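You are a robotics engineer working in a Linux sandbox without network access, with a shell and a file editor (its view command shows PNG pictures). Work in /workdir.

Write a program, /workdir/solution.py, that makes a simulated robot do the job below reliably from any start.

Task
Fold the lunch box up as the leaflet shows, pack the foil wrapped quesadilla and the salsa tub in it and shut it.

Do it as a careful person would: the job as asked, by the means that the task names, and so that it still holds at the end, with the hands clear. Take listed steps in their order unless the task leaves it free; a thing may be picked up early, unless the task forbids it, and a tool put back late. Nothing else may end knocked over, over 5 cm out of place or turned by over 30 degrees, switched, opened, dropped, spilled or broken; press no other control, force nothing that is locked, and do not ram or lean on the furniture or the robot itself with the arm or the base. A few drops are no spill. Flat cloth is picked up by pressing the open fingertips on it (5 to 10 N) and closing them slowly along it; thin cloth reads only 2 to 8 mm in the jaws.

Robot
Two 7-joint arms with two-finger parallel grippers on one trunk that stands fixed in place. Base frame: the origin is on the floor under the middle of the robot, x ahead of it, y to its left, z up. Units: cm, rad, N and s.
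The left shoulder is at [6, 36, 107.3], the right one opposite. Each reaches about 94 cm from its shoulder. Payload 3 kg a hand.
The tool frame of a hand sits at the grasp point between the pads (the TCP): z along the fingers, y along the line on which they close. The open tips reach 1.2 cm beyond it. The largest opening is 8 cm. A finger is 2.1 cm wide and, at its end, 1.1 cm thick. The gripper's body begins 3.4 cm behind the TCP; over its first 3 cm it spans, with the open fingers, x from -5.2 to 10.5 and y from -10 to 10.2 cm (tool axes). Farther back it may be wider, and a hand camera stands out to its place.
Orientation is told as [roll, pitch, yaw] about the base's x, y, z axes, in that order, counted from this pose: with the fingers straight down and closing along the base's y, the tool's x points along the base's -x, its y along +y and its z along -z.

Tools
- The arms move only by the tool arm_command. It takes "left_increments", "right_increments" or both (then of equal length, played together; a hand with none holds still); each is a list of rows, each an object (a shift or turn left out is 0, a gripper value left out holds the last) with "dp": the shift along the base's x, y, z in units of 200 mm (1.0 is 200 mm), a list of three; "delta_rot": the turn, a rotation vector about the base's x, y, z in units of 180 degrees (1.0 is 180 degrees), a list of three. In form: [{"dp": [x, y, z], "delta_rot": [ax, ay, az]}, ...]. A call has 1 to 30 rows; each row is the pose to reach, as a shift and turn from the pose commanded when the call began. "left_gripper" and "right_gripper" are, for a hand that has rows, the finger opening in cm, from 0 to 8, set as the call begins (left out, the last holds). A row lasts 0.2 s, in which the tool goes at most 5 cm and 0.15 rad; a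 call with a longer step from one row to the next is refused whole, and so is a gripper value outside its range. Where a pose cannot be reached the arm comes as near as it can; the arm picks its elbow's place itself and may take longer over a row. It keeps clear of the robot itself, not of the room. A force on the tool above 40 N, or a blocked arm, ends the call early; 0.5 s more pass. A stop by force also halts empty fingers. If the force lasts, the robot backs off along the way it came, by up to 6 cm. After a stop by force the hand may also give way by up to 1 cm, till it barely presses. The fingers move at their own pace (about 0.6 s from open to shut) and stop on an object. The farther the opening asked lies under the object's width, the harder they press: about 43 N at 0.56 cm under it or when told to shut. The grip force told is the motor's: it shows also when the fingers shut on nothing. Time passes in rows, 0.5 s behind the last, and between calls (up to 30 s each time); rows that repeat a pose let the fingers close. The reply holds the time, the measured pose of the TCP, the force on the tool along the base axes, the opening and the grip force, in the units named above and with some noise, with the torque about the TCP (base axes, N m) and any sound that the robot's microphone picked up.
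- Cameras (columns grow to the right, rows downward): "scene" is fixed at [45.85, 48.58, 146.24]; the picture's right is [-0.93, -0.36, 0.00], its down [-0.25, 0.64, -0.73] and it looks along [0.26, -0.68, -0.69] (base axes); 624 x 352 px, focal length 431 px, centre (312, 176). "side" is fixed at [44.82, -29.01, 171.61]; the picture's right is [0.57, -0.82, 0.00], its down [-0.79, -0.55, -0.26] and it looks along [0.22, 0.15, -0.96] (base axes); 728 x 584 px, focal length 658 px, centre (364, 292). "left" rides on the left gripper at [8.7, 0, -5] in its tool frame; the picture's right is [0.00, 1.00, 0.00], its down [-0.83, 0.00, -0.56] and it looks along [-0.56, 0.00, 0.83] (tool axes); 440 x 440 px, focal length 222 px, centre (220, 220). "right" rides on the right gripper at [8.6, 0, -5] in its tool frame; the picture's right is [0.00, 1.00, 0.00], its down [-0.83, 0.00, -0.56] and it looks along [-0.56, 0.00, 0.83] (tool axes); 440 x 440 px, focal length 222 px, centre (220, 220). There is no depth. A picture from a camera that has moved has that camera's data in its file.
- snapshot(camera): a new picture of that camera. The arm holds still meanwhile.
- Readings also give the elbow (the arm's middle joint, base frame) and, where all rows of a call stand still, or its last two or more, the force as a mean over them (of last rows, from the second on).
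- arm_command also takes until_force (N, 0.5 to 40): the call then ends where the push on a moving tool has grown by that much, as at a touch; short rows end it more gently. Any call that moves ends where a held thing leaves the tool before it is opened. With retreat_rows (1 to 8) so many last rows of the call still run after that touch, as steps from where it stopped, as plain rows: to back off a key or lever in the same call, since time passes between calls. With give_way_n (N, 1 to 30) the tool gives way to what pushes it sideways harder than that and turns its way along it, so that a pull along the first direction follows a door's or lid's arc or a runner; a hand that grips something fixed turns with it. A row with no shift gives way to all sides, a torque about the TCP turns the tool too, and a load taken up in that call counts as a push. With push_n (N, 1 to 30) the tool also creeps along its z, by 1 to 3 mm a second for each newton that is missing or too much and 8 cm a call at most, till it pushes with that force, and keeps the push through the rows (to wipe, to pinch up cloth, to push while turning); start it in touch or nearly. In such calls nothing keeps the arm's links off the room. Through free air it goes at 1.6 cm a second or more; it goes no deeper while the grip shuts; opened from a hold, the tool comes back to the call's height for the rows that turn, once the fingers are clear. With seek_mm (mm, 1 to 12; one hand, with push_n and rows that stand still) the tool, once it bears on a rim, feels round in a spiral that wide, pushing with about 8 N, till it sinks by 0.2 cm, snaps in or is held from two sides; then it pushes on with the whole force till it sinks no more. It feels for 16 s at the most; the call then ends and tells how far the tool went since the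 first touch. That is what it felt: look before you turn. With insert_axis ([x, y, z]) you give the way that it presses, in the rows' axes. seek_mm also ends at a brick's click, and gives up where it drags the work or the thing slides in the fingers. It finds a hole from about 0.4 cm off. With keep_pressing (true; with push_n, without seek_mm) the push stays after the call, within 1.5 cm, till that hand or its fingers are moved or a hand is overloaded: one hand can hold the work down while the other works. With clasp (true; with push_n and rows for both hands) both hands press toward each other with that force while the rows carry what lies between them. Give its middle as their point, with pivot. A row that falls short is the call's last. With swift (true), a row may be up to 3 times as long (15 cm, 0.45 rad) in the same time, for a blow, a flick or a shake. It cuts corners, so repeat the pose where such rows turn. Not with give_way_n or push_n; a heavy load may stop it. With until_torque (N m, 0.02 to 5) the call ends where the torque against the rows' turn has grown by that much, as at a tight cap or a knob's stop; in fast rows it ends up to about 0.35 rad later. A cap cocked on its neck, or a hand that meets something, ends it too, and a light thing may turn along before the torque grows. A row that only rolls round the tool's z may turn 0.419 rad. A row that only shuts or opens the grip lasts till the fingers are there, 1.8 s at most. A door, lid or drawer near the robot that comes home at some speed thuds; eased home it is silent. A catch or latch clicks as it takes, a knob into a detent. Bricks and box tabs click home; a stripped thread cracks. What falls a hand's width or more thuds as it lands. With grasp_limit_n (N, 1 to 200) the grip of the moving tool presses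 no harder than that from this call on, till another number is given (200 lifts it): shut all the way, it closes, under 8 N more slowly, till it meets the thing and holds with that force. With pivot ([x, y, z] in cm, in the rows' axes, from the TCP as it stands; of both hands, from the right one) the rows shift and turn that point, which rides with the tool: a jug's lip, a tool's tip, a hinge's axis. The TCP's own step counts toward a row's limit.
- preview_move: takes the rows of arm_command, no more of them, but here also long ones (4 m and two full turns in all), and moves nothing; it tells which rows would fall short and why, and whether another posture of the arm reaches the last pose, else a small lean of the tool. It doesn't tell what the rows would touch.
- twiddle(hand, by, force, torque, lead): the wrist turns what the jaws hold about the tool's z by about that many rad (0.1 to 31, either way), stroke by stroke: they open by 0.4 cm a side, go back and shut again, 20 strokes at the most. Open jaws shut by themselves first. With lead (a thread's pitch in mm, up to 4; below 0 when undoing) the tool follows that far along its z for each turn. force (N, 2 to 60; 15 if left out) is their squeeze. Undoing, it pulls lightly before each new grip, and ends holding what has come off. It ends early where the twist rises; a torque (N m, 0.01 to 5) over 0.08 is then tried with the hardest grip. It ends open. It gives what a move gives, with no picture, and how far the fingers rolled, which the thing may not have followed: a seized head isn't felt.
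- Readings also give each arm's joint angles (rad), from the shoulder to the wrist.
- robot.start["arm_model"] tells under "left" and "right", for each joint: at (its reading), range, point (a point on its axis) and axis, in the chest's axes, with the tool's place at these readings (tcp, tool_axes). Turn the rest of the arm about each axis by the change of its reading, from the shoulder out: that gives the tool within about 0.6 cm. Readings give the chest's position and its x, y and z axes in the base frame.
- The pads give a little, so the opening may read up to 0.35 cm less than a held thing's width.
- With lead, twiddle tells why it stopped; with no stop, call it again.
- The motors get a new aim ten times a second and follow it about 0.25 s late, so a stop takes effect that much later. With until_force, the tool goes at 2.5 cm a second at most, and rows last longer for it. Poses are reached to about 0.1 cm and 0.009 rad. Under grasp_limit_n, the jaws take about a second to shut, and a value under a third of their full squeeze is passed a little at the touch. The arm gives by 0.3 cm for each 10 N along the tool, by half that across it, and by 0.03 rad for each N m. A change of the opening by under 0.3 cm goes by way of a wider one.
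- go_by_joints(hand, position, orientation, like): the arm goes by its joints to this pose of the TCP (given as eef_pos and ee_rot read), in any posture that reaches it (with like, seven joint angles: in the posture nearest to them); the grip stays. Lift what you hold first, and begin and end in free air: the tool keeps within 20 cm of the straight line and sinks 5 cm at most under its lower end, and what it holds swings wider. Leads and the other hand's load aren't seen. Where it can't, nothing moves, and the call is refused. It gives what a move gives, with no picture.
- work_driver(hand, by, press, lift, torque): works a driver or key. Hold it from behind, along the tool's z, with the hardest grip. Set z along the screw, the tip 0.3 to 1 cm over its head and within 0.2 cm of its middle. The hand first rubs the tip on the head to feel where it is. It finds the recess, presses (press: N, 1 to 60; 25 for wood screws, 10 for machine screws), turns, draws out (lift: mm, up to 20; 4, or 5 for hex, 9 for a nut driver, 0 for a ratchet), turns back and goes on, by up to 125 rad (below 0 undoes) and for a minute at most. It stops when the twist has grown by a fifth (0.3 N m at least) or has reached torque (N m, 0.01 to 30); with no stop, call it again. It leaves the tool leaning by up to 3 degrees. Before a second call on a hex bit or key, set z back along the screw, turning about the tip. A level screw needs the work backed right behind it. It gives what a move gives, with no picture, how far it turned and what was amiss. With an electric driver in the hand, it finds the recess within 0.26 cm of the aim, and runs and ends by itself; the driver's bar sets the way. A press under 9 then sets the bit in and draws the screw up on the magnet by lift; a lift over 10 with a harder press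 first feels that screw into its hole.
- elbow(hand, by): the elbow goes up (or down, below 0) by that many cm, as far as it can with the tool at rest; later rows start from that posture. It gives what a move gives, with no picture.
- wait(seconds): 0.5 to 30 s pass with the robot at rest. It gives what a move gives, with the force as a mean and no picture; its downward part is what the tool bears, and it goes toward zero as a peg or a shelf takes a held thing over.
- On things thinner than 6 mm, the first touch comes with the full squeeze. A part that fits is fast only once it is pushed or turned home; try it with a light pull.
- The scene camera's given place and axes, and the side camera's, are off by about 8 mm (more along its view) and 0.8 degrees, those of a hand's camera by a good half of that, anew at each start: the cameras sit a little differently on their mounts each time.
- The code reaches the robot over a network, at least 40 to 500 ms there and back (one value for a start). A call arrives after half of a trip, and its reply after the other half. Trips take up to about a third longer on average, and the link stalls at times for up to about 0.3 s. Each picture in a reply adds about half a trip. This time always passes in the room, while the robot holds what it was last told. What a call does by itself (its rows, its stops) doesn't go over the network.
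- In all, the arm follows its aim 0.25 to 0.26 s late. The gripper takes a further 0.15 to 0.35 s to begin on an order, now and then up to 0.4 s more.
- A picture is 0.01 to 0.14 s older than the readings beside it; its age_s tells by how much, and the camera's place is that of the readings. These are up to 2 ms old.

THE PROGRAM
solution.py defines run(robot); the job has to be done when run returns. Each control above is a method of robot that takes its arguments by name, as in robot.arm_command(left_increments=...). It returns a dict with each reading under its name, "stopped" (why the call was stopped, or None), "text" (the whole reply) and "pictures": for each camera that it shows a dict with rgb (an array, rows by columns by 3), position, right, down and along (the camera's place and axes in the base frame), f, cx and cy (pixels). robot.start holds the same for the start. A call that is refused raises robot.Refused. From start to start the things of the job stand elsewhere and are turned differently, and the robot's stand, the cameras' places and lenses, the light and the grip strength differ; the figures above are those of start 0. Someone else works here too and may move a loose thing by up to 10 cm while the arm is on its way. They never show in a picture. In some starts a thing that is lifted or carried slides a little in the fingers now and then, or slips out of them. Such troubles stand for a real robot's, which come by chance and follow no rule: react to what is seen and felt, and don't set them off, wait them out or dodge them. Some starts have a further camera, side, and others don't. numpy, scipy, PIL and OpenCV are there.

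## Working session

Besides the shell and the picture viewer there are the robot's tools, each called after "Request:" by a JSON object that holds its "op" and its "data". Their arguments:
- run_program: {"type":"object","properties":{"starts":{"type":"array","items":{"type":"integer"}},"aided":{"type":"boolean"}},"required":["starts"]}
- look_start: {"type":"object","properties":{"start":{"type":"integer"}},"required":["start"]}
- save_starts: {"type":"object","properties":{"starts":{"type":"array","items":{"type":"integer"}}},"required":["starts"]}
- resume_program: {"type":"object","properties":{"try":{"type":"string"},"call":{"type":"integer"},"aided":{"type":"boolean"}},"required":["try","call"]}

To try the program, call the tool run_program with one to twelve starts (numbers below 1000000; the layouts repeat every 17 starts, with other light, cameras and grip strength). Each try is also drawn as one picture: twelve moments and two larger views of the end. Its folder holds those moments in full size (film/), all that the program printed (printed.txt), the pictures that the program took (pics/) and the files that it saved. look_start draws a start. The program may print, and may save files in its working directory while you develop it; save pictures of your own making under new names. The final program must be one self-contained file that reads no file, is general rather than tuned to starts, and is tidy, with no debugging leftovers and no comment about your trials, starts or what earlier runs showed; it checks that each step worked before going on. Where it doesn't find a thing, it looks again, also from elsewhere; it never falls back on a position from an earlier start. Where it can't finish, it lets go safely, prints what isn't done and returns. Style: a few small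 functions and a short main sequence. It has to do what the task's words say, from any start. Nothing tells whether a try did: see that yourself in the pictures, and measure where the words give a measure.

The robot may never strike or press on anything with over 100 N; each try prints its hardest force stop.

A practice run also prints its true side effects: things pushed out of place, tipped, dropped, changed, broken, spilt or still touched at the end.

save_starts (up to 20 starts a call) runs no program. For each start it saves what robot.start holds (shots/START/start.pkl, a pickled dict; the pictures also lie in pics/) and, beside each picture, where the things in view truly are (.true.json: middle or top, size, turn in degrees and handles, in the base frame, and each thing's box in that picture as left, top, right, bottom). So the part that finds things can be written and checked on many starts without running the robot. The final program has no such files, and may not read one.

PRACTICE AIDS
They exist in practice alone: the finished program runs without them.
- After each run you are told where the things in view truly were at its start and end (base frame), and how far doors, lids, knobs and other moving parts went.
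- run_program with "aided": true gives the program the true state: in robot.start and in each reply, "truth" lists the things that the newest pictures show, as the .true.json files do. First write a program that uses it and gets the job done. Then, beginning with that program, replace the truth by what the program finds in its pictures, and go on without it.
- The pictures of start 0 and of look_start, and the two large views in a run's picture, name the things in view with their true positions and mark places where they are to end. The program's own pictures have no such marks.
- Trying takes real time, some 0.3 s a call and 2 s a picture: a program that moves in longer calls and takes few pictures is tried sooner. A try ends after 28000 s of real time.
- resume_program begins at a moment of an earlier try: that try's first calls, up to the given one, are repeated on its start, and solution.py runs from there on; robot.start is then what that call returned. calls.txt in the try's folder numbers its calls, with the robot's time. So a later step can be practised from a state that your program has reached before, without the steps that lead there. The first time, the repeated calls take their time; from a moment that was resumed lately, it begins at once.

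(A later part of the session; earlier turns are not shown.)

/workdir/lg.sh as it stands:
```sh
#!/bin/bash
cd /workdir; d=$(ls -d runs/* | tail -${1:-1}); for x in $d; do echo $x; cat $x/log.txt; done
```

```bash
cd /workdir; cat dev/model.py; cat dev/kin.py | head -60; ./lg.sh 4
```

```text
import numpy as np, cv2, itertools
from scipy.spatial import ConvexHull
from scipy.spatial.transform import Rotation as Rot
np.set_printoptions(precision=2, suppress=True, linewidth=200)
DOWN = np.diag([-1., 1., -1.]); X, Y, Z = np.eye(3)
def rot(axis, deg):
    a = np.asarray(axis, float); return Rot.from_rotvec(a/np.linalg.norm(a)*np.radians(deg)).as_matrix()
def hand(cam, lean=0., roll=0.): return rot(Z, cam+180) @ rot(Y, lean) @ rot(X, roll) @ DOWN
class Hull:
    def __init__(s, name, P, raw=None):
        s.name = name
        if raw: s.V, s.E, s.S, s.edges = raw; return
        P = np.asarray(P, float); h = ConvexHull(P); s.V = P
        s.E = np.unique(h.equations.round(5), axis=0)
        ed = {}
        for t, eq in zip(h.simplices, h.equations):
            for a, b in itertools.combinations(sorted(t), 2): ed.setdefault((a, b), []).append(eq[:3])
        s.edges = [k for k, n in ed.items() if n[0] @ n[1] < 0.9999]
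        s.S = np.vstack([np.linspace(P[a], P[b], int(np.linalg.norm(P[a]-P[b])/0.25)+2) for a, b in s.edges])
    def at(s, p, R):
        n = s.E[:, :3] @ R.T
        return Hull(s.name, None, (s.V @ R.T+p, np.c_[n, s.E[:, 3]-n @ p], s.S @ R.T+p, s.edges))
    def sd(s, P): return (P @ s.E[:, :3].T+s.E[:, 3]).max(1)
def dist(a, b):
    if (np.maximum(a.V.min(0)-b.V.max(0), b.V.min(0)-a.V.max(0))).max() > 4: return 4.
    return min(a.sd(b.S).min(), b.sd(a.S).min())
def cub(x, y, z): return list(itertools.product(x, y, z))
def cyl(r, z0, z1, n=12): return [(r*np.cos(a), r*np.sin(a), z) for a in np.arange(n)*2*np.pi/n for z in (z0, z1)]
FING = [Hull('f+' if k > 0 else 'f-', cub((-1., 1.), (0, k*1.1), (1.2,))+cub((-1.05, 1.05), (0, k*2.5), (-2.2, -3.4))) for k in (1, -1)]
cam = np.array(cub((-1.3, 1.3), (-1.4, 1.4), (-2.8, 0))) @ rot(Y, -34).T+[8.7, 0, -5]
BODY = [Hull('body', cub((-2, 2), (-9.6, 9.6), (-3.4,))+cub((-2.2, 2.2), (-10.2, 10.2), (-4.5, -10.9))+cub((-3.1, 3.1), (-2, 2), (-9.5, -11))),
        Hull('bbox', cub((-5.2, -2.8), (-1.8, 1.8), (-4.3, -8.2))), Hull('cam', cam),
        Hull('stalk', cub((3,), (-.5, .5), (-9, -10))+cub((9,), (-.5, .5), (-6.7, -7.7))), Hull('l7', cyl(4.5, -11, -27))]
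def hand_hulls(p, R, gap=0):
    return [FING[0].at(p+R[:, 1]*gap/2, R), FING[1].at(p-R[:, 1]*gap/2, R)]+[h.at(p, R) for h in BODY]
def at_tip(q, R, T=(0, 0, 1.2), gap=0): return hand_hulls(np.asarray(q, float)-R @ np.asarray(T, float), R, gap)
def slab(name, poly): return Hull(name, [(u, v, w) for u, v in poly for w in (0, .3)])
def rect(u0, u1, v0, v1): return [(u0, v0), (u1, v0), (u1, v1), (u0, v1)]
HZ = 0.15
PAN = {'floor': (None, None, None, rect(-8.2, 8.2, -5.15, 5.15)),
       'FW': ('floor', (0, -5.27), -X, rect(-7.9, 7.9, -10.2, -5.4)), 'BW': ('floor', (0, 5.27), X, rect(-7.9, 7.9, 5.4, 10.2)),
       'LID': ('BW', (0, 10.31), X, rect(-7.1, 7.1, 10.45, 20.35)),
       'TF': ('LID', (0, 20.48), X, [(-6.7, 20.6), (6.7, 20.6), (6.7, 23), (6, 24.3), (4.6, 24.95), (-4.6, 24.95), (-6, 24.3), (-6.7, 23)])}
for S, k in (('L', -1), ('R', 1)):
    m = lambda P: [(k*u, v) for u, v in P]; ax = -k*Y
    ear = [(8.15, 5.55), (12.5, 5.55), (12.87, 5.95), (12.87, 8.55), (10.4, 10.05), (8.15, 10.2)]
    PAN[S+'OW'] = ('floor', (k*8.33, 0), ax, m(rect(8.45, 13.3, -5.4, 5.4)))
    PAN[S+'WT'] = (S+'OW', (k*13.42, 0), ax, m(rect(13.45, 14.1, -5.05, 5.05)))
    PAN[S+'IW'] = (S+'WT', (k*14.12, 0), ax, m([(14.25, -5.05), (19.06, -4.7), (19.06, 4.7), (14.25, 5.05)]))
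    PAN[S+'FE'] = ('FW', (k*8., 0), ax, m([(u, -v) for u, v in ear])); PAN[S+'BE'] = ('BW', (k*8., 0), ax, m(ear))
    PAN[S+'LW'] = ('LID', (k*7.2, 0), ax, m([(7.35, 10.6), (8.6, 11), (10, 12.7), (11.35, 15), (11.35, 18.5), (7.35, 19.8)]))
SL = {n: slab(n, p[3]) for n, p in PAN.items()}
def frames(ang):
    F = {}
    for n, (par, piv, ax, _) in PAN.items():
        if par is None: F[n] = (np.zeros(3), np.eye(3)); continue
        c = np.array([*piv, HZ]); R = rot(ax, ang.get(n, 0)); p0, R0 = F[par]
        F[n] = (p0+R0 @ (c-R @ c), R0 @ R)
    return F
def card(**ang): return [SL[n].at(*f) for n, f in frames(ang).items()]
def on(n, u, v, w=0., **ang):
    p, R = frames(ang)[n]; return p+R @ np.array([u, v, w])
def clear(A, B, lim=0.6, skip=()):
    return {f'{a.name}/{b.name}': round(float(d), 2) for a in A for b in B if a.name != b.name+'x' and (a.name, b.name) not in skip and (d := dist(a, b)) < lim}
def low(A, lim=0.6): return {h.name: round(float(h.V[:, 2].min()), 2) for h in A if h.V[:, 2].min() < lim}
def draw(groups, name='/tmp/m.png', views=((0, 0), (90, 0), (0, 90)), s=11, c=(0, 2, 8), size=480):
    ims = []
    for az, el in views:
        Rv = (rot(Z, az) @ rot(X, -el)).T; im = np.full((size, size, 3), 255, np.uint8)
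        pr = lambda P: np.stack([size/2+s*((P-c) @ Rv.T)[..., 0], size/2-s*((P-c) @ Rv.T)[..., 2]], -1).round().astype(int)
        for G, col in zip(groups, [(0, 0, 0), (0, 0, 220), (220, 0, 0), (0, 150, 0)]):
            for h in G:
                q = pr(h.V)
                for a, b in h.edges: cv2.line(im, tuple(map(int, q[a])), tuple(map(int, q[b])), col, 1, cv2.LINE_AA)
        ims.append(im)
    if name: cv2.imwrite(name, np.hstack(ims))
    return np.hstack(ims)
import pickle, numpy as np
from scipy.spatial.transform import Rotation as Rot
from model import hand, rot, X, Y, Z, DOWN
S=pickle.load(open('/workdir/shots/14/start.pkl','rb')); M=S['arm_model']; CH=np.array(S['chest position'])
def fk(h,q):
    m=M[h]; R=np.eye(3); t=np.zeros(3); J=[]
    for a,p,d in zip(np.array(m['axis']),np.array(m['point']),np.array(q)-m['at']):
        J.append((R@a,R@p+t)); r=Rot.from_rotvec(a*d).as_matrix(); t=t+R@(p-r@p); R=R@r
    P=R@m['tcp']+t
    return P+CH,R@np.array(m['tool_axes']).T,np.array([np.r_[np.cross(a,P-p),a*20] for a,p in J]).T
def ik(h,P,R,q0,bias=None):
    q=np.array(q0,float); rg=np.array(M[h]['range'])
    for i in range(300):
        p,r,J=fk(h,q); e=np.r_[P-p,20*Rot.from_matrix(R@r.T).as_rotvec()]
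        Ji=J.T@np.linalg.inv(J@J.T+np.eye(6)*1.0); d=Ji@e
        if bias is not None and i<250: d+=(np.eye(7)-Ji@J)@(bias-q)*0.2*np.array([0,1,1,1,1,1,0])
        q=np.clip(q+d*min(1,0.2/max(1e-9,np.abs(d).max())),rg[:,0],rg[:,1])
    return q,np.linalg.norm(e)
if __name__=='__main__':
    np.set_printoptions(precision=2,suppress=True,linewidth=200)
    print(M['left']['range'])
    nom=np.array([0,.2,0,2.3,0,.9,0])
    for d in (25,30,35,40,45,50,60,70,80):
        for lean in (-20,0,20):
            q,e=ik('right',np.array([6+d,-36,76.]),rot(Y,lean)@hand(180),nom,nom); print(d,lean,q,round(e,2))
runs/038_start14
[3] pressed: l[43.72 3.49 75.49] F[-1.5 1.9 5.7] g0.00 r[49.98 -17.48 75.50] F[-2.5 -1.1 7.1] g0.00 |  @46.8,-7.0,-74
[4] dragged -20 [-18.06  -3.88   0.  ]: l[29.41 1.51 75.49] F[2.7 3.0 10.0] g0.00 r[27.82 -20.43 75.50] F[3.2 -3.0 6.5] g0.00 | RWT=1 @31.3,-9.6,-91
[5] placed: l[29.28 1.49 81.18] F[0.4 -0.3 0.3] g0.00 e[-0.09 0.01 -0.31] 0.4d r[27.61 -20.37 81.27] F[0.1 0.1 0.0] g0.00 e[-0.22 0.10 -0.23] 0.4d | RWT=1 @31.2,-9.7,-91
   NOTE left hand out of reach, approached as far as the arm can: row 10 (row 10: the arm would meet the robot's body; short by 0.5 cm and 0.0 rad)
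   short by [-1.91  0.11  0.73]
   NOTE left hand out of reach, approached as far as the arm can: row 1 (row 1: the arm would meet the robot's body; short by 2.0 cm and 0.0 rad)
   short by [-1.79  0.12  0.72]
[14] held: l[-5.60 -9.70 1.72] F[0.4 -0.1 -0.1] g4.52 r[5.50 11.97 1.46] F[-0.0 -3.1 25.9] g7.98 e[-0.10 0.10 0.87] 0.2d | RWT=1 @31.2,-9.7,-91
[15] up 12: l[-5.52 -8.04 4.01] F[-3.4 -11.6 1.0] g4.66 e[-0.02 -0.61 -0.10] 0.7d r[5.56 12.16 1.47] F[1.2 4.3 24.7] g7.98 e[-0.05 0.29 0.88] 0.8d | BW=8 FW=3 ROW=1 RWT=1 @31.5,-9.6,-91 tilt8
[16] up 32: l[-5.34 -5.84 9.06] F[0.7 -3.7 0.8] g4.56 e[0.16 -0.32 0.09] 0.3d r[5.56 12.17 1.48] F[0.2 4.1 25.1] g7.98 e[-0.05 0.30 0.89] 0.9d | BW=29 FW=6 LOW=1 ROW=2 RWT=1 @32.1,-9.6,-91 tilt29
[17] up 55.0: l[-5.50 -1.64 13.31] F[-0.8 -0.7 -0.7] g4.55 e[-0.00 -0.19 -0.04] 0.4d r[5.56 12.17 1.48] F[0.7 4.1 24.4] g7.98 e[-0.05 0.30 0.89] 0.9d | BW=52 FW=5 LOW=1 ROW=2 RWT=1 @33.5,-9.6,-91 tilt52
[18] down: l[-5.59 -9.49 6.49] F[0.0 -0.1 -0.3] g4.53 e[-0.09 -0.12 0.10] 0.5d r[5.55 12.15 1.47] F[1.0 3.7 24.7] g7.98 e[-0.06 0.28 0.88] 0.6d | BW=19 FW=1 LOW=1 ROW=2 RWT=1 @31.7,-9.6,-91 tilt19
   NOTE right hand out of reach, approached as far as the arm can: row 2 (row 2: joint 5, 6 at its end (1 is at the shoulder); short by 1.4 cm and 0.017 rad)
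   short by [-0.28 -0.16 -1.41]
[19] free: l[-5.55 -9.48 6.53] F[-0.6 0.1 0.4] g4.53 e[-0.05 -0.11 0.14] 0.4d r[5.77 11.59 8.18] F[-0.3 1.0 0.0] g7.99 | BW=19 FW=1 LOW=1 ROW=1 RWT=1 @31.3,-9.7,-91 tilt3
   NOTE left hand out of reach, approached as far as the arm can: row 11 (row 11: the arm would meet the robot's body; short by 0.8 cm and 0.0 rad)
   short by [-2.01 -0.07  0.73]
   NOTE left hand out of reach, approached as far as the arm can: row 1 (row 1: the arm would meet the robot's body; short by 2.1 cm and 0.0 rad)
   short by [-2.   -0.07  0.74]
[27] held: l[-5.41 -9.90 1.74] F[0.6 0.1 -0.6] g4.53 r[5.46 1.37 1.44] F[0.1 -1.7 25.7] g4.98 e[-0.15 0.15 0.83] 0.2d | BW=19 FW=1 LOW=1 ROW=1 RWT=1 @31.3,-9.7,-91
   NOTE left hand out of reach, approached as far as the arm can: row 1 (row 1: the arm would meet the robot's body; short by 0.6 cm and 0.0 rad)
   short by [-2.16 -0.02 -0.21]
[28] up 12: l[-5.44 -9.82 1.71] F[-0.8 0.5 0.1] g4.53 r[5.46 1.37 1.44] F[0.2 -1.7 26.1] g4.98 e[-0.15 0.15 0.83] 0.2d | BW=19 FW=1 LOW=1 ROW=1 RWT=1 @31.3,-9.7,-91
[29] up 32: l[-5.55 -7.60 3.32] F[-4.6 -12.2 -1.0] g4.69 e[-0.05 -0.47 -0.06] 1.0d r[5.50 1.62 1.48] F[0.6 6.0 26.9] g4.95 e[-0.10 0.40 0.88] 1.0d | BW=19 FW=17 ROW=1 RWT=1 @31.8,-9.8,-94
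[30] up 55.0: l[-5.38 -6.03 4.74] F[-1.2 -6.5 0.2] g4.59 e[0.12 -0.09 0.02] 0.5d r[5.49 1.64 1.48] F[0.6 5.8 26.7] g4.95 e[-0.12 0.42 0.88] 1.2d | BW=19 FW=46 ROW=1 RWT=1 @31.9,-9.8,-94
[32] gripped: l[-5.31 -6.59 3.68] F[2.9 5.0 4.2] g0.28 e[0.19 0.27 0.27] 1.6d r[5.45 1.56 1.47] F[-0.7 4.4 27.0] g4.95 e[-0.15 0.34 0.86] 0.3d | BW=19 FW=61 ROW=1 RWT=1 @31.7,-9.7,-93
[33] free: l[-5.31 -6.74 3.73] F[0.1 2.9 6.7] g0.23 e[0.19 0.12 0.32] 0.9d r[13.98 1.29 12.64] F[-0.6 0.1 0.8] g4.98 e[0.37 -0.07 0.03] 0.3d | BW=19 FW=62 LOW=1 ROW=1 RWT=1 @31.6,-9.6,-92 tilt1
[34] swung: l[-5.26 -3.08 3.77] F[-0.0 0.9 1.6] g0.25 e[0.24 0.12 0.04] 0.2d r[14.05 1.34 12.62] F[0.2 -0.7 0.3] g4.98 e[0.44 -0.02 0.02] 0.1d | BW=19 FW=119 LOW=1 ROW=1 RWT=1 @31.5,-9.5,-91 tilt1
runs/039_start14
[3] pressed: l[43.74 3.48 75.49] F[-1.8 2.3 7.1] g0.00 r[49.98 -17.44 75.48] F[-2.1 -1.6 7.6] g0.00 |  @46.8,-7.0,-74
[4] dragged -20 [-18.06  -3.88   0.  ]: l[29.43 1.51 75.48] F[4.9 3.3 10.8] g0.00 r[27.79 -20.47 75.49] F[2.7 -1.2 6.5] g0.00 | LWT=1 @31.3,-9.6,-90
   STOP stopped in row 1 (right hand): the force on the tool passed its limit at 40 N (t
[5] placed: l[29.34 1.47 75.51] F[-0.1 -0.3 1.0] g0.00 r[27.68 -20.44 75.52] F[-0.7 -0.9 6.1] g1.42 | LWT=1 RWT=1 @31.3,-9.7,-90
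[14] held: l[-5.46 -7.10 1.04] F[-0.5 -0.6 -0.1] g6.00 r[5.46 12.01 1.49] F[-2.3 -0.6 24.4] g7.99 e[-0.22 0.21 0.94] 0.2d | LWT=1 RWT=1 @31.7,-9.6,-91
[15] up 12: l[-5.47 -6.78 4.23] F[-0.3 -4.2 -0.5] g6.06 e[0.03 -0.15 0.08] 0.3d r[5.46 12.02 1.49] F[-1.9 -0.6 25.3] g7.99 e[-0.22 0.22 0.94] 0.2d | BW=10 FW=3 LWT=1 ROW=1 RWT=1 @31.8,-9.6,-91 tilt10
[16] up 32: l[-5.44 -5.02 9.08] F[-2.3 -2.5 0.3] g6.06 e[0.06 -0.29 0.07] 0.4d r[5.47 12.03 1.50] F[-1.3 0.5 23.7] g7.99 e[-0.21 0.23 0.95] 0.2d | BW=28 FW=5 LOW=1 LWT=1 ROW=2 RWT=1 @32.4,-9.6,-91 tilt28
[17] up 58.0: l[-5.48 -0.17 13.87] F[1.2 -3.9 0.3] g6.07 e[0.02 -0.17 0.04] 0.3d r[5.47 12.04 1.50] F[-1.4 0.5 24.1] g7.99 e[-0.21 0.24 0.95] 0.4d | BW=51 FW=12 LOW=1 LWT=1 ROW=2 RWT=1 @33.8,-9.6,-91 tilt52
[18] down: l[-5.54 -8.58 6.60] F[0.4 0.7 -0.4] g6.03 e[-0.04 -0.01 0.17] 0.4d r[5.47 12.03 1.49] F[-1.8 1.1 23.1] g7.98 e[-0.21 0.23 0.94] 0.3d | BW=20 FW=1 LOW=1 LWT=1 ROW=2 RWT=1 @32.1,-9.6,-91 tilt20
[19] free: l[-5.51 -8.53 6.59] F[0.4 0.4 1.0] g6.03 e[-0.01 0.04 0.16] 0.3d r[5.59 11.74 6.54] F[-0.2 0.0 -0.5] g7.99 | BW=19 FW=1 LOW=1 LWT=1 ROW=1 RWT=1 @31.7,-9.6,-91 tilt9
[27] held: l[-5.48 -7.11 1.00] F[-0.6 0.4 0.4] g6.03 r[5.49 1.30 1.48] F[-0.7 -0.0 27.9] g4.94 e[-0.15 0.02 0.59] 0.3d | BW=19 FW=1 LOW=1 LWT=1 ROW=1 RWT=1 @32.0,-9.7,-91
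[28] up 12: l[-5.45 -6.98 1.87] F[0.6 -3.4 -2.0] g6.05 e[0.05 -0.11 -0.09] 0.4d r[5.49 1.32 1.48] F[-0.6 -0.1 27.5] g4.94 e[-0.15 0.04 0.59] 0.2d | BW=19 FW=9 LOW=1 LWT=1 ROW=1 RWT=1 @32.1,-9.7,-92
[29] up 32: l[-5.46 -6.56 3.30] F[-1.1 -5.6 -3.4] g6.09 e[0.04 -0.23 -0.12] 0.5d r[5.49 1.33 1.48] F[-0.6 0.2 27.5] g5.01 e[-0.15 0.05 0.59] 0.3d | BW=19 FW=26 LOW=1 LWT=1 ROW=1 RWT=1 @32.1,-9.7,-92
[30] up 52.0: l[-5.47 -5.59 4.63] F[-3.1 -8.3 2.3] g6.13 e[0.03 -0.26 0.02] 0.5d r[5.50 1.35 1.48] F[0.8 0.2 27.3] g5.01 e[-0.14 0.07 0.59] 0.4d | BW=19 FW=44 LOW=1 LWT=1 ROW=1 RWT=1 @32.1,-9.7,-92
   STOP stopped in row 2 (right hand): the force on the tool passed its limit at 40 N (t
[32] gripped: l[-5.24 -6.66 3.86] F[1.0 1.5 6.1] g0.59 e[0.26 0.20 0.45] 1.4d r[5.56 1.46 1.52] F[-0.3 2.2 2.8] g4.98 | BW=19 FW=44 LOW=1 LWT=1 RWT=1 @33.5,-9.8,-95
[33] free: l[-5.28 -6.68 3.90] F[2.1 1.0 6.7] g0.53 e[0.22 0.18 0.49] 0.8d r[15.82 7.48 9.57] F[-0.1 0.6 0.3] g4.98 e[0.37 -0.18 -0.01] 0.1d | BW=19 FW=43 LOW=2 LWT=1 RWT=1 @33.7,-9.6,-93 tilt2
   STOP stopped in row 12 (left hand): the force on the tool passed its limit at 40 N (t
[34] swung: l[-5.19 -2.50 5.18] F[0.6 -0.5 1.2] g0.23 r[15.85 7.49 9.61] F[0.6 0.3 0.1] g4.98 | BW=19 FW=113 LOW=1 LWT=1 RWT=1 @32.2,-9.2,-91 tilt2
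[37] carried: l[39.05 -4.57 84.71] F[0.8 -0.7 -0.1] g2.54 e[0.11 -0.15 0.15] 0.2d r[38.93 -25.56 83.60] F[-0.6 0.4 -0.2] g4.98 | BW=19 FW=61 LOW=1 LWT=1 RWT=1 @42.2,-9.9,-96 tilt19
[42] pinned: l[-16.96 -0.02 1.59] F[-1.9 1.2 19.1] g6.04 e[0.26 0.06 0.45] 0.6d r[15.92 -1.64 9.61] F[-0.5 -0.1 -0.8] g4.98 | BW=19? FW=61? RWT=1 @41.9,-9.8,-96
[44] lid 90: l[-16.94 -0.05 1.58] F[-2.9 -0.0 19.4] g6.04 e[0.28 0.03 0.44] 0.9d r[2.11 6.48 18.73] F[0.5 1.0 -0.8] g0.02 e[0.11 0.11 -0.08] 0.2d | BW=61 FW=61? LID=37 RWT=1? TF=2 @41.7,-9.8,-96
[45] lid 155: l[-16.94 -0.05 1.58] F[-1.7 -0.2 18.7] g6.07 e[0.28 0.03 0.44] 0.8d r[2.01 -5.42 6.93] F[-0.5 0.8 0.9] g0.02 | BW=135 FW=60 LID=31 RWT=1? TF=1 @41.7,-9.8,-96
[46] lid 159: l[-16.94 -0.05 1.58] F[-3.1 -1.3 19.1] g6.07 e[0.28 0.03 0.44] 0.8d r[2.05 -5.71 6.13] F[0.6 0.5 2.2] g0.02 | BW=136 FW=60 LBE=-2 LID=35 RWT=1? TF=1 @41.7,-9.8,-96
[47] lid free: l[-16.94 -0.05 1.59] F[-2.4 0.7 18.1] g6.07 e[0.28 0.03 0.45] 0.8d r[1.90 10.55 23.88] F[-0.9 -0.5 1.1] g0.02 | BW=71 FW=60? LBE=-1 LID=17 RWT=1? TF=1 @41.7,-9.8,-96
[49] front 150: l[-16.88 0.01 1.59] F[1.0 1.0 17.2] g6.01 e[0.33 0.09 0.45] 0.5d r[3.93 -3.31 3.83] F[1.8 -6.7 13.7] g0.02 e[-0.07 -0.08 0.55] 0.2d | BW=70 FW=140 LBE=-1 LFE=-4 LID=17 RBE=-1 RFE=-4 RWT=1 TF=1? @42.3,-9.9,-94
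   STOP stopped in row 1 (right hand): the force on the tool passed its limit at 45 N (t
[51] front 158: l[-16.96 0.12 1.63] F[0.1 0.2 0.9] g6.01 r[3.92 -2.93 3.66] F[-1.2 0.2 2.5] g0.55 | BW=69 FW=137 LBE=-1 LFE=-8 LID=17? RBE=-1 RFE=-8 RWT=1 TF=1? @43.2,-9.9,-93
[52] front free: l[-16.92 0.08 1.61] F[-0.5 -0.5 3.1] g6.01 r[3.96 -9.15 8.54] F[0.6 -0.7 0.7] g0.02 e[-0.04 0.00 -0.28] 0.4d | BW=68 FW=77 LBE=-1 LFE=-4 LID=17? RBE=-1? RFE=-4 RWT=1? TF=1? @44.4,-9.9,-89
runs/040_start14
[3] pressed: l[43.74 3.48 75.49] F[-1.8 2.3 7.1] g0.00 r[49.98 -17.44 75.48] F[-2.1 -1.6 7.6] g0.00 |  @46.8,-7.0,-74
[4] dragged -20 [-18.06  -3.88   0.  ]: l[29.43 1.51 75.48] F[4.9 3.3 10.8] g0.00 r[27.79 -20.47 75.49] F[2.7 -1.2 6.5] g0.00 | LWT=1 @31.3,-9.6,-90
   STOP stopped in row 1 (right hand): the force on the tool passed its limit at 40 N (t
[6] placed: l[29.29 1.52 81.19] F[-0.8 0.9 -0.9] g0.00 e[0.04 0.06 -0.32] 0.1d r[27.49 -20.37 81.71] F[-0.1 -0.4 0.0] g0.00 e[-0.26 0.04 0.19] 0.3d | LWT=1 RWT=1 @31.2,-9.7,-90
[14] held: l[-5.55 -7.19 1.08] F[0.2 0.7 0.3] g6.03 r[5.70 5.49 1.45] F[0.2 -1.3 26.3] g7.99 e[0.23 0.13 0.87] 0.3d | LWT=1 RWT=1 @31.9,-9.8,-91
[15] up: l[-5.58 -4.40 4.53] F[-0.3 -4.0 0.7] g6.07 e[-0.08 -0.27 -0.09] 0.6d r[5.76 5.70 1.48] F[1.0 4.2 25.5] g7.99 e[0.29 0.34 0.90] 1.2d | FW=50 LWT=1 RWT=1 @32.2,-9.7,-92
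[18] gripped: l[-5.53 -6.60 4.10] F[1.0 5.2 9.1] g0.47 e[-0.03 0.09 0.29] 1.5d r[5.74 5.66 1.48] F[0.4 3.8 25.7] g7.99 e[0.27 0.30 0.90] 0.7d | FW=57 LWT=1 RWT=1 @32.1,-9.7,-92
[22] tipped: l[-5.54 -0.13 13.63] F[0.9 -3.0 1.7] g0.23 e[-0.04 -0.25 0.06] 0.9d r[5.02 13.64 1.87] F[1.0 2.7 2.4] g7.95 | BW=46 FW=29 LWT=1 LID=7 RWT=1 @34.9,-9.5,-91 tilt52
   NOTE right hand out of reach, approached as far as the arm can: row 2 (row 2: joint 5, 6 at its end (1 is at the shoulder); short by 2.4 cm and 0.017 rad)
   short by [-0.12 -0.24 -5.66] q [ 0.7   0.62 -0.27  1.98 -2.85 -0.57  1.8 ]
[26] swung: l[-5.46 -2.82 3.93] F[-1.4 1.9 8.0] g0.23 e[0.04 -0.03 0.23] 0.2d r[17.08 13.40 5.97] F[0.5 -0.3 0.2] g8.00 e[-0.16 -0.08 -0.12] 0.1d | BW=16 FW=125 LWT=1 RWT=1 @31.0,-9.5,-90
[30] carried: l[28.66 -4.40 83.59] F[0.5 -0.3 -0.3] g2.45 e[-0.20 -0.20 -0.00] 0.3d r[44.66 -26.81 79.90] F[-0.4 0.2 0.1] g8.00 e[-0.02 0.13 -0.19] 0.1d | BW=15 FW=63 LOW=1 LWT=1 RWT=1 @37.0,-9.6,-90
[37] pinned: l[-17.27 0.08 1.60] F[-0.0 -4.7 20.2] g6.04 e[-0.02 0.26 0.45] 0.1d r[17.26 7.60 5.92] F[0.6 0.8 0.0] g8.00 e[-0.08 -0.08 -0.17] 0.1d | BW=15? FW=63? RWT=1 @37.0,-9.7,-90
   NOTE right hand out of reach, approached as far as the arm can: row 2 (row 2: joint 5, 6 at its end (1 is at the shoulder); short by 1.6 cm and 0.105 rad)
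   short by [-16.44 -14.26   3.66] q [ 0.52  0.56 -0.34  2.07 -2.83 -0.57  1.69]
   NOTE right hand out of reach, approached as far as the arm can: row 1 (row 1: joint 5, 6 at its end (1 is at the shoulder); short by 1.7 cm and 0.122 rad)
   short by [ -8.01 -14.16  -7.7 ] q [ 0.52  0.56 -0.35  2.07 -2.83 -0.57  1.7 ]
[39] lid 55: l[-17.27 0.09 1.60] F[-1.4 -3.4 20.2] g6.04 e[-0.02 0.27 0.45] 0.1d r[16.16 9.04 7.08] F[-0.2 -0.7 -0.2] g0.02 | BW=15? FW=63? RWT=1 @37.0,-9.7,-90
   NOTE right hand out of reach, approached as far as the arm can: row 1 (row 1: joint 5, 6 at its end (1 is at the shoulder); short by 1.4 cm and 0.105 rad)
   short by [  1.15 -13.94 -11.74] q [ 0.55  0.56 -0.36  2.06 -2.83 -0.58  1.73]
[40] lid 85: l[-17.27 0.09 1.60] F[-1.0 -3.9 19.8] g6.04 e[-0.02 0.27 0.45] 0.1d r[15.94 9.06 7.15] F[-0.1 0.3 0.3] g0.02 | BW=15? FW=63? RWT=1 @37.0,-9.7,-90
   NOTE right hand out of reach, approached as far as the arm can: row 1 (row 1: joint 5, 6 at its end (1 is at the shoulder); short by 1.0 cm and 0.07 rad)
   short by [ 12.29 -13.35  -2.13] q [ 0.55  0.55 -0.34  2.07 -2.86 -0.57  1.85]
[41] lid 140: l[-17.27 0.09 1.60] F[-0.2 -3.7 20.5] g6.04 e[-0.02 0.27 0.45] 0.1d r[15.35 8.80 7.60] F[0.3 -0.1 0.2] g0.02 | BW=15? FW=63? RWT=1 @37.0,-9.7,-90
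   NOTE right hand out of reach, approached as far as the arm can: row 10 (row 10: joint 6, 7 at its end (1 is at the shoulder); short by 0.5 cm and 0.035 rad)
   short by [ 6.69 -7.67 -0.61] q [ 0.77  0.54 -0.5   2.15 -2.7  -0.57  2.09]
runs/041_start14
[3] pressed: l[51.11 4.89 75.49] F[-2.1 2.5 7.4] g0.00 r[56.95 -14.76 75.50] F[-2.3 -1.1 6.6] g0.00 |  @46.8,-7.0,-74
[4] dragged -20 [-18.06  -3.88   0.  ]: l[36.85 0.29 75.49] F[2.7 5.8 12.7] g0.00 r[35.46 -20.24 75.50] F[2.6 -2.1 5.5] g0.00 |  @31.2,-9.7,-92
[5] placed: l[36.85 0.22 81.10] F[0.7 -0.2 0.1] g0.00 e[0.05 -0.04 -0.39] 0.3d r[35.31 -20.37 81.12] F[0.5 0.1 0.0] g0.00 e[-0.05 -0.08 -0.38] 0.3d |  @31.1,-9.7,-92
[14] held: l[-5.49 -7.04 1.03] F[-1.1 -0.3 0.1] g5.98 r[5.43 5.76 1.46] F[2.5 -3.5 26.6] g7.97 e[-0.20 0.13 0.98] 0.2d |  @31.6,-9.8,-92
[15] up: l[-5.37 -4.32 4.59] F[-0.1 -4.4 0.9] g6.05 e[0.13 -0.19 -0.03] 0.3d r[5.54 5.46 1.47] F[3.7 5.6 25.2] g8.00 e[-0.10 0.32 0.99] 0.7d | FW=59 @31.9,-9.8,-93
[18] gripped: l[-5.34 -6.50 3.97] F[1.4 2.9 1.2] g0.25 e[0.16 0.19 0.16] 0.8d r[5.50 5.41 1.49] F[2.3 4.3 23.9] g8.01 e[-0.14 0.27 1.01] 0.2d | FW=68 @31.8,-9.8,-93
   NOTE left hand out of reach, approached as far as the arm can: row 4 (row 4: the arm would meet the other arm; short by 0.4 cm and 0.087 rad)
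   short by [-0.38 -0.11  0.16] q [ 0.36  0.46  0.62  2.48 -1.    0.4   0.26]
   NOTE left hand out of reach, approached as far as the arm can: row 1 (row 1: the arm would meet the other arm; short by 0.5 cm and 0.087 rad)
   short by [-0.23 -0.11  0.23] q [ 0.36  0.46  0.62  2.48 -1.01  0.4   0.27]
   NOTE left hand out of reach, approached as far as the arm can: row 1 (row 1: the arm would meet the other arm; short by 0.4 cm and 0.105 rad)
   short by [-0.35 -0.12  0.01] q [ 0.36  0.47  0.62  2.48 -1.    0.4   0.27]
   NOTE left hand out of reach, approached as far as the arm can: row 1 (row 1: the arm would meet the other arm; short by 0.4 cm and 0.087 rad)
   short by [-0.37 -0.03 -0.01] q [ 0.36  0.47  0.62  2.48 -1.    0.4   0.27]
   NOTE left hand out of reach, approached as far as the arm can: row 1 (row 1: the arm would meet the other arm; short by 0.3 cm and 0.087 rad)
   short by [-0.29 -0.1   0.2 ] q [ 0.36  0.46  0.62  2.48 -1.01  0.4   0.28]
[25] seated: l[-5.39 -5.56 4.28] F[-1.8 1.3 5.9] g0.66 r[4.90 13.58 5.12] F[0.4 -0.4 0.0] g8.01 | FW=44 @34.7,-9.4,-92
   NOTE left hand out of reach, approached as far as the arm can: row 1 (row 1: the arm would meet the other arm; short by 0.2 cm and 0.052 rad)
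   short by [-6.14  0.07 -9.33] q [ 0.33  0.47  0.64  2.48 -0.96  0.4   0.22]
[28] tipped: l[-5.36 -5.55 4.30] F[-1.3 0.2 8.5] g0.70 r[5.10 13.66 1.79] F[-0.2 0.7 -0.3] g8.01 | FW=44 @34.7,-9.4,-92
   NOTE left hand out of reach, approached as far as the arm can: row 1 (row 1: the arm would meet the other arm; short by 1.4 cm and 0.0 rad)
   short by [-1.12 -0.07 -4.16] q [ 0.33  0.47  0.65  2.48 -0.95  0.4   0.21]
   STOP stopped in row 7 (left hand): the force on the tool passed its limit at 40 N (th
[31] swung: l[-5.56 -5.02 5.84] F[0.6 -0.2 1.5] g0.23 r[16.98 13.58 13.18] F[0.1 0.3 0.5] g8.01 | FW=82 @32.6,-9.1,-92
   STOP stopped in row 3 (left hand): the force on the tool passed its limit at 40 N (th
[35] carried: l[34.57 -4.12 85.74] F[-0.2 -0.1 0.1] g2.49 e[-0.18 -0.05 -0.08] 0.2d r[44.57 -27.15 87.17] F[-0.4 0.3 0.1] g8.01 | FW=50 @39.3,-9.2,-94
[41] pinned: l[-17.25 0.17 1.59] F[-0.6 0.1 19.3] g5.96 e[-0.06 0.25 0.41] 0.5d r[17.55 6.48 13.19] F[-0.1 0.2 0.5] g8.01 | FW=50? @39.3,-9.2,-94
[43] lid 55: l[-17.26 0.17 1.59] F[-0.5 -0.1 20.7] g5.96 e[-0.07 0.25 0.41] 0.4d r[2.00 17.11 14.78] F[-0.2 -0.7 -0.2] g0.00 | FW=50? @39.3,-9.2,-94
[44] lid 85: l[-17.26 0.17 1.59] F[1.0 0.7 20.4] g5.96 e[-0.07 0.25 0.41] 0.4d r[2.27 7.83 19.00] F[0.9 0.3 -0.1] g0.00 e[0.27 -0.09 0.11] 0.3d | FW=50 @39.3,-9.2,-94
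[45] lid 140: l[-17.26 0.17 1.59] F[-0.5 -0.4 22.3] g5.96 e[-0.07 0.25 0.41] 0.4d r[2.04 -3.58 9.83] F[0.2 -0.2 0.2] g0.00 | FW=50 @39.3,-9.2,-94
[46] lid 145: l[-17.26 0.17 1.59] F[-0.2 0.5 20.3] g5.96 e[-0.07 0.25 0.41] 0.4d r[2.02 -3.43 8.32] F[0.3 0.7 -0.2] g0.00 | FW=50 @39.3,-9.2,-94
[47] lid 150: l[-17.26 0.17 1.59] F[-0.7 0.4 20.7] g5.96 e[-0.07 0.25 0.41] 0.4d r[2.02 -4.03 7.47] F[0.4 0.4 -0.2] g0.00 | FW=50 @39.3,-9.2,-94
[48] lid free: l[-17.26 0.17 1.59] F[-0.7 -0.0 20.0] g5.96 e[-0.07 0.25 0.41] 0.4d r[1.98 14.48 22.86] F[0.3 0.2 -0.3] g0.00 | FW=50 @39.3,-9.2,-94
[57] taken: l[-5.87 -5.22 3.63] F[0.2 -0.3 -0.2] g0.00 e[-0.06 0.05 -0.34] 0.8d r[20.17 8.09 23.37] F[0.2 0.0 -1.2] g0.00 e[0.17 0.09 0.17] 0.2d | FW=39 @45.1,-11.3,-98
[58] at work place: l[45.11 -1.73 77.56] F[-0.3 0.1 0.1] g0.00 e[-0.04 0.11 -0.41] 0.8d r[45.97 -29.87 97.38] F[-0.1 0.0 -0.9] g0.00 e[0.08 -0.16 0.18] 0.2d | FW=39 @51.6,-12.7,-119
[59] behind: l[-6.44 -10.99 3.58] F[0.6 0.7 1.1] g0.00 e[-0.07 -0.08 -0.39] 0.8d r[11.83 4.29 3.31] F[-0.8 -0.1 0.6] g7.01 | FW=39 @51.6,-12.7,-119
[60] back 90: l[-6.44 -10.97 3.58] F[-0.1 -0.2 -0.6] g0.00 e[-0.07 -0.06 -0.39] 0.8d r[5.26 1.56 5.35] F[0.4 1.1 -0.5] g7.01 qr[-0.1 0.6 0.7 2.2 1.9 -0.3 -1.1] | FW=39 @51.6,-12.7,-119
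[61] back top: l[-6.45 -10.99 3.58] F[0.0 -0.2 -0.3] g0.00 e[-0.08 -0.09 -0.39] 0.8d r[2.92 2.57 5.67] F[-0.3 0.3 -0.4] g7.01 qr[-0.3 0.8 0.9 2.1 2.0 -0.5 -1.4] | FW=39 @51.6,-12.7,-119
[62] back more: l[-6.45 -10.99 3.58] F[-0.7 -0.2 -0.8] g0.00 e[-0.08 -0.09 -0.39] 0.8d r[2.34 2.97 5.48] F[-0.1 -0.2 -0.4] g7.01 qr[-0.3 0.8 0.9 2.1 2.0 -0.5 -1.4] | FW=39 @51.6,-12.7,-119
[63] back free: l[-6.45 -10.99 3.57] F[-0.5 -1.2 -0.8] g0.00 e[-0.08 -0.08 -0.40] 0.8d r[6.63 -0.25 10.64] F[-0.2 -0.0 0.0] g7.01 e[0.09 -0.16 -0.11] 0.1d qr[-0.4 0.5 1.0 2.3 2.0 -0.4 -1.5] | FW=39 @51.6,-12.7,-119
[64] front 90: l[-6.45 -10.99 3.58] F[-0.2 -0.0 0.2] g0.00 e[-0.08 -0.09 -0.39] 0.8d r[9.74 -2.03 3.58] F[-0.2 -0.2 -0.5] g0.00 qr[-0.5 0.7 1.0 2.3 2.1 -0.3 -1.4] | FW=39 RFE=-1 @51.7,-12.8,-120
[65] front top: l[-6.45 -10.99 3.57] F[0.0 -0.1 0.0] g0.00 e[-0.08 -0.08 -0.40] 0.8d r[7.37 -1.83 3.49] F[-1.0 0.5 -0.3] g0.00 e[0.12 -0.03 -0.08] 0.3d qr[-0.5 0.8 1.0 2.2 2.1 -0.4 -1.4] | FW=39 RFE=-1 @51.7,-12.8,-120
[66] front more: l[-6.44 -10.99 3.58] F[0.4 0.1 0.2] g0.00 e[-0.07 -0.08 -0.39] 0.8d r[6.79 -2.09 3.52] F[0.1 0.0 -0.4] g0.00 qr[-0.5 0.8 0.9 2.2 2.1 -0.4 -1.4] | FW=39 RFE=-1 @51.7,-12.8,-120
[67] front free: l[-6.44 -10.98 3.57] F[1.4 -0.3 0.5] g0.00 e[-0.07 -0.07 -0.40] 0.8d r[11.15 -2.90 9.79] F[0.3 0.2 -0.3] g0.00 e[0.13 -0.18 0.22] 0.3d qr[-0.8 0.7 1.2 2.4 2.3 -0.4 -1.5] | FW=39 RFE=-1 @51.7,-12.8,-120
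```

View /workdir/start0/pics/000_side.png

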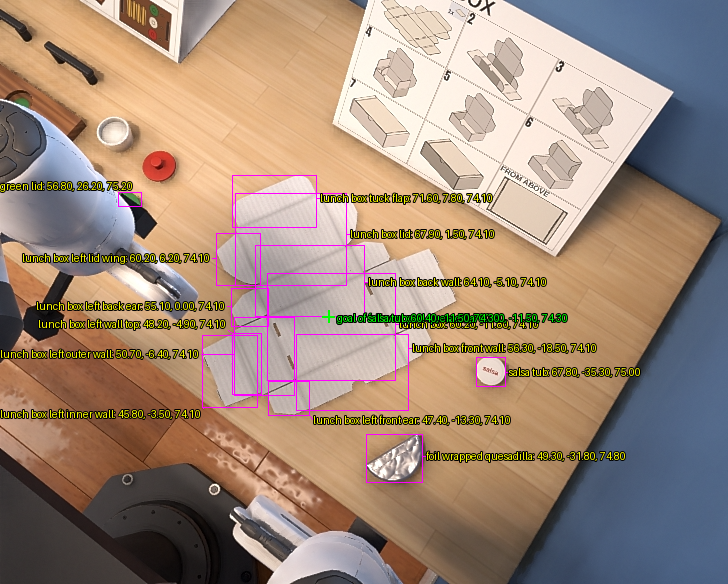

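View /workdir/start0/pics/000_scene.png

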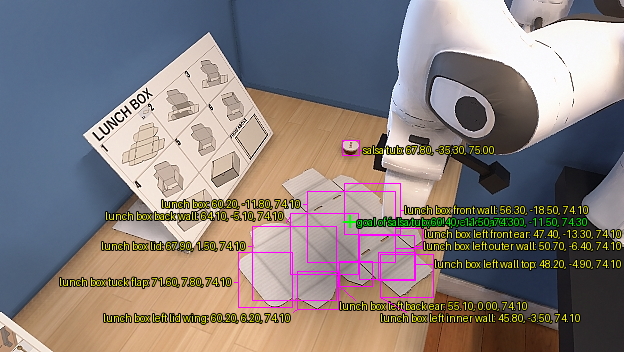

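```bash
cd /workdir; ls runs/039_start14 runs/039_start14/film | head -40; ls dev; grep -n "def crack" -A28 runs/039_start14/*.py 2>/dev/null | head -60
```

```text
runs/039_start14:
calls.txt
film
film.png
log.txt
pics
printed.txt
solution.py

runs/039_start14/film:
00_0s.png
01_13s.png
02_19s.png
03_30s.png
04_36s.png
05_50s.png
06_56s.png
07_68s.png
08_75s.png
09_88s.png
10_95s.png
11_101s.png
common.py
drag.py
e1.py
e10.py
e11.py
e12.py
e2.py
e3.py
e4.py
e5.py
e6.py
e7.py
e8.py
e9.py
handview.py
kin.py
lib.py
model.py
outline.py
s1.py
t1.py
184:def crack(g, C, L, hold, gapH, top, ro=20, G=6):
185-    B = C.B; H = hand(0)
186-    g.move(right=stand(B, *hold, 4, H), left=C.pose(L+1.5, 4, -ro, G/2), grip={'left': G, 'right': gapH})
187-    exact(g, 'right', stand(B, *hold, 0.8, H))
188-    exact(g, 'left', pad_path(C, L, G, [(0, ro, 1.2, -1.5), (0, ro, 1.2, -.6), (0, ro, 1.2, .3)]), step=0.5)
189-    press(g, 'right', 26); g.log('held', B=B)
190-    for st in ((3, 7, 12), (18, 25, 32), np.linspace(39, top, 4)):
191-        g.move(left=pad_path(C, L, G, [(a, ro, 1.2, .3+min(a/12, 1)*.15) for a in st]), step=1.0); g.log(f'up {st[-1]}', B=B)
192-def raise_walls(g):
193-    B = truebox(g); C = Crease(B, (-5.5, 5.27), (0, -1), 180)
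194-    crack(g, C, 15.47, (5.5, 12), 8, 58)
195-    g.move(left=pad_path(C, 15.47, 6, [(a, 20, 1.2, 0) for a in (45, 35, 25, 18)]+[(18, 20, 1.2, -2)])); g.log('down', B=B)
196-    shift(g, 'right', Z*6); g.log('free', B=B)
197-    B = truebox(g); C = Crease(B, (-5.5, -5.27), (0, -1), 180)
198-    crack(g, C, 4.93, (5.5, 1.3), 5, 52)
199-    g.move(left=pad_path(C, 4.93, 4, [(55, 26, 2.5, 0)]), grip=4, step=0.5)
200-    g.move(left=pad_path(C, 4.93, .3, [(64, 26, 2.5, 0)]), grip=0, step=0.5); g.log('gripped', B=B)
201-    shift(g, 'right', Z*8-Y*10+X*6); g.log('free', B=B)
202-    g.move(left=pad_path(C, 4.93, .3, [(a, 90-a, 2, 0) for a in list(range(70, 121, 5))+[90, 72]])); g.log('swung', B=B)
203-def carry(g, h, d):
204-    p, R = g.cmd[h]; g.move(**{h: [(p+Z*.3, R), (p+d+Z*.3, R), (p+d, R)]}, step=2.5)
205-def let_go(g, h, up=6, gap=2.5):
206-    g.move(**{h: [g.cmd[h]]*2}, grip=gap); shift(g, h, -g.cmd[h][1][:, 2]*up)
207-def pin(g, h, B, u, P=20):
208-    H = hand(0 if u > 0 else 180, -8)
209-    g.move(**{h: stand(B, u, 0, 8, H)}, grip=6); exact(g, h, stand(B, u, 0, .8, H)); press(g, h, P)
210-def tip_arc(B, v0, k, u, steps, H):
211-    """closed fingertips over the crease at v0 whose flap lies toward k; steps: (angle, radius)"""
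212-    return [B.pose((u, v0+k*(r*cosd(a)+.15*sind(a)), .15+r*sind(a)-.15*cosd(a)), H, (-k*np.sign(H[1, 0]), 0, 1.2)) for a, r in steps]
```

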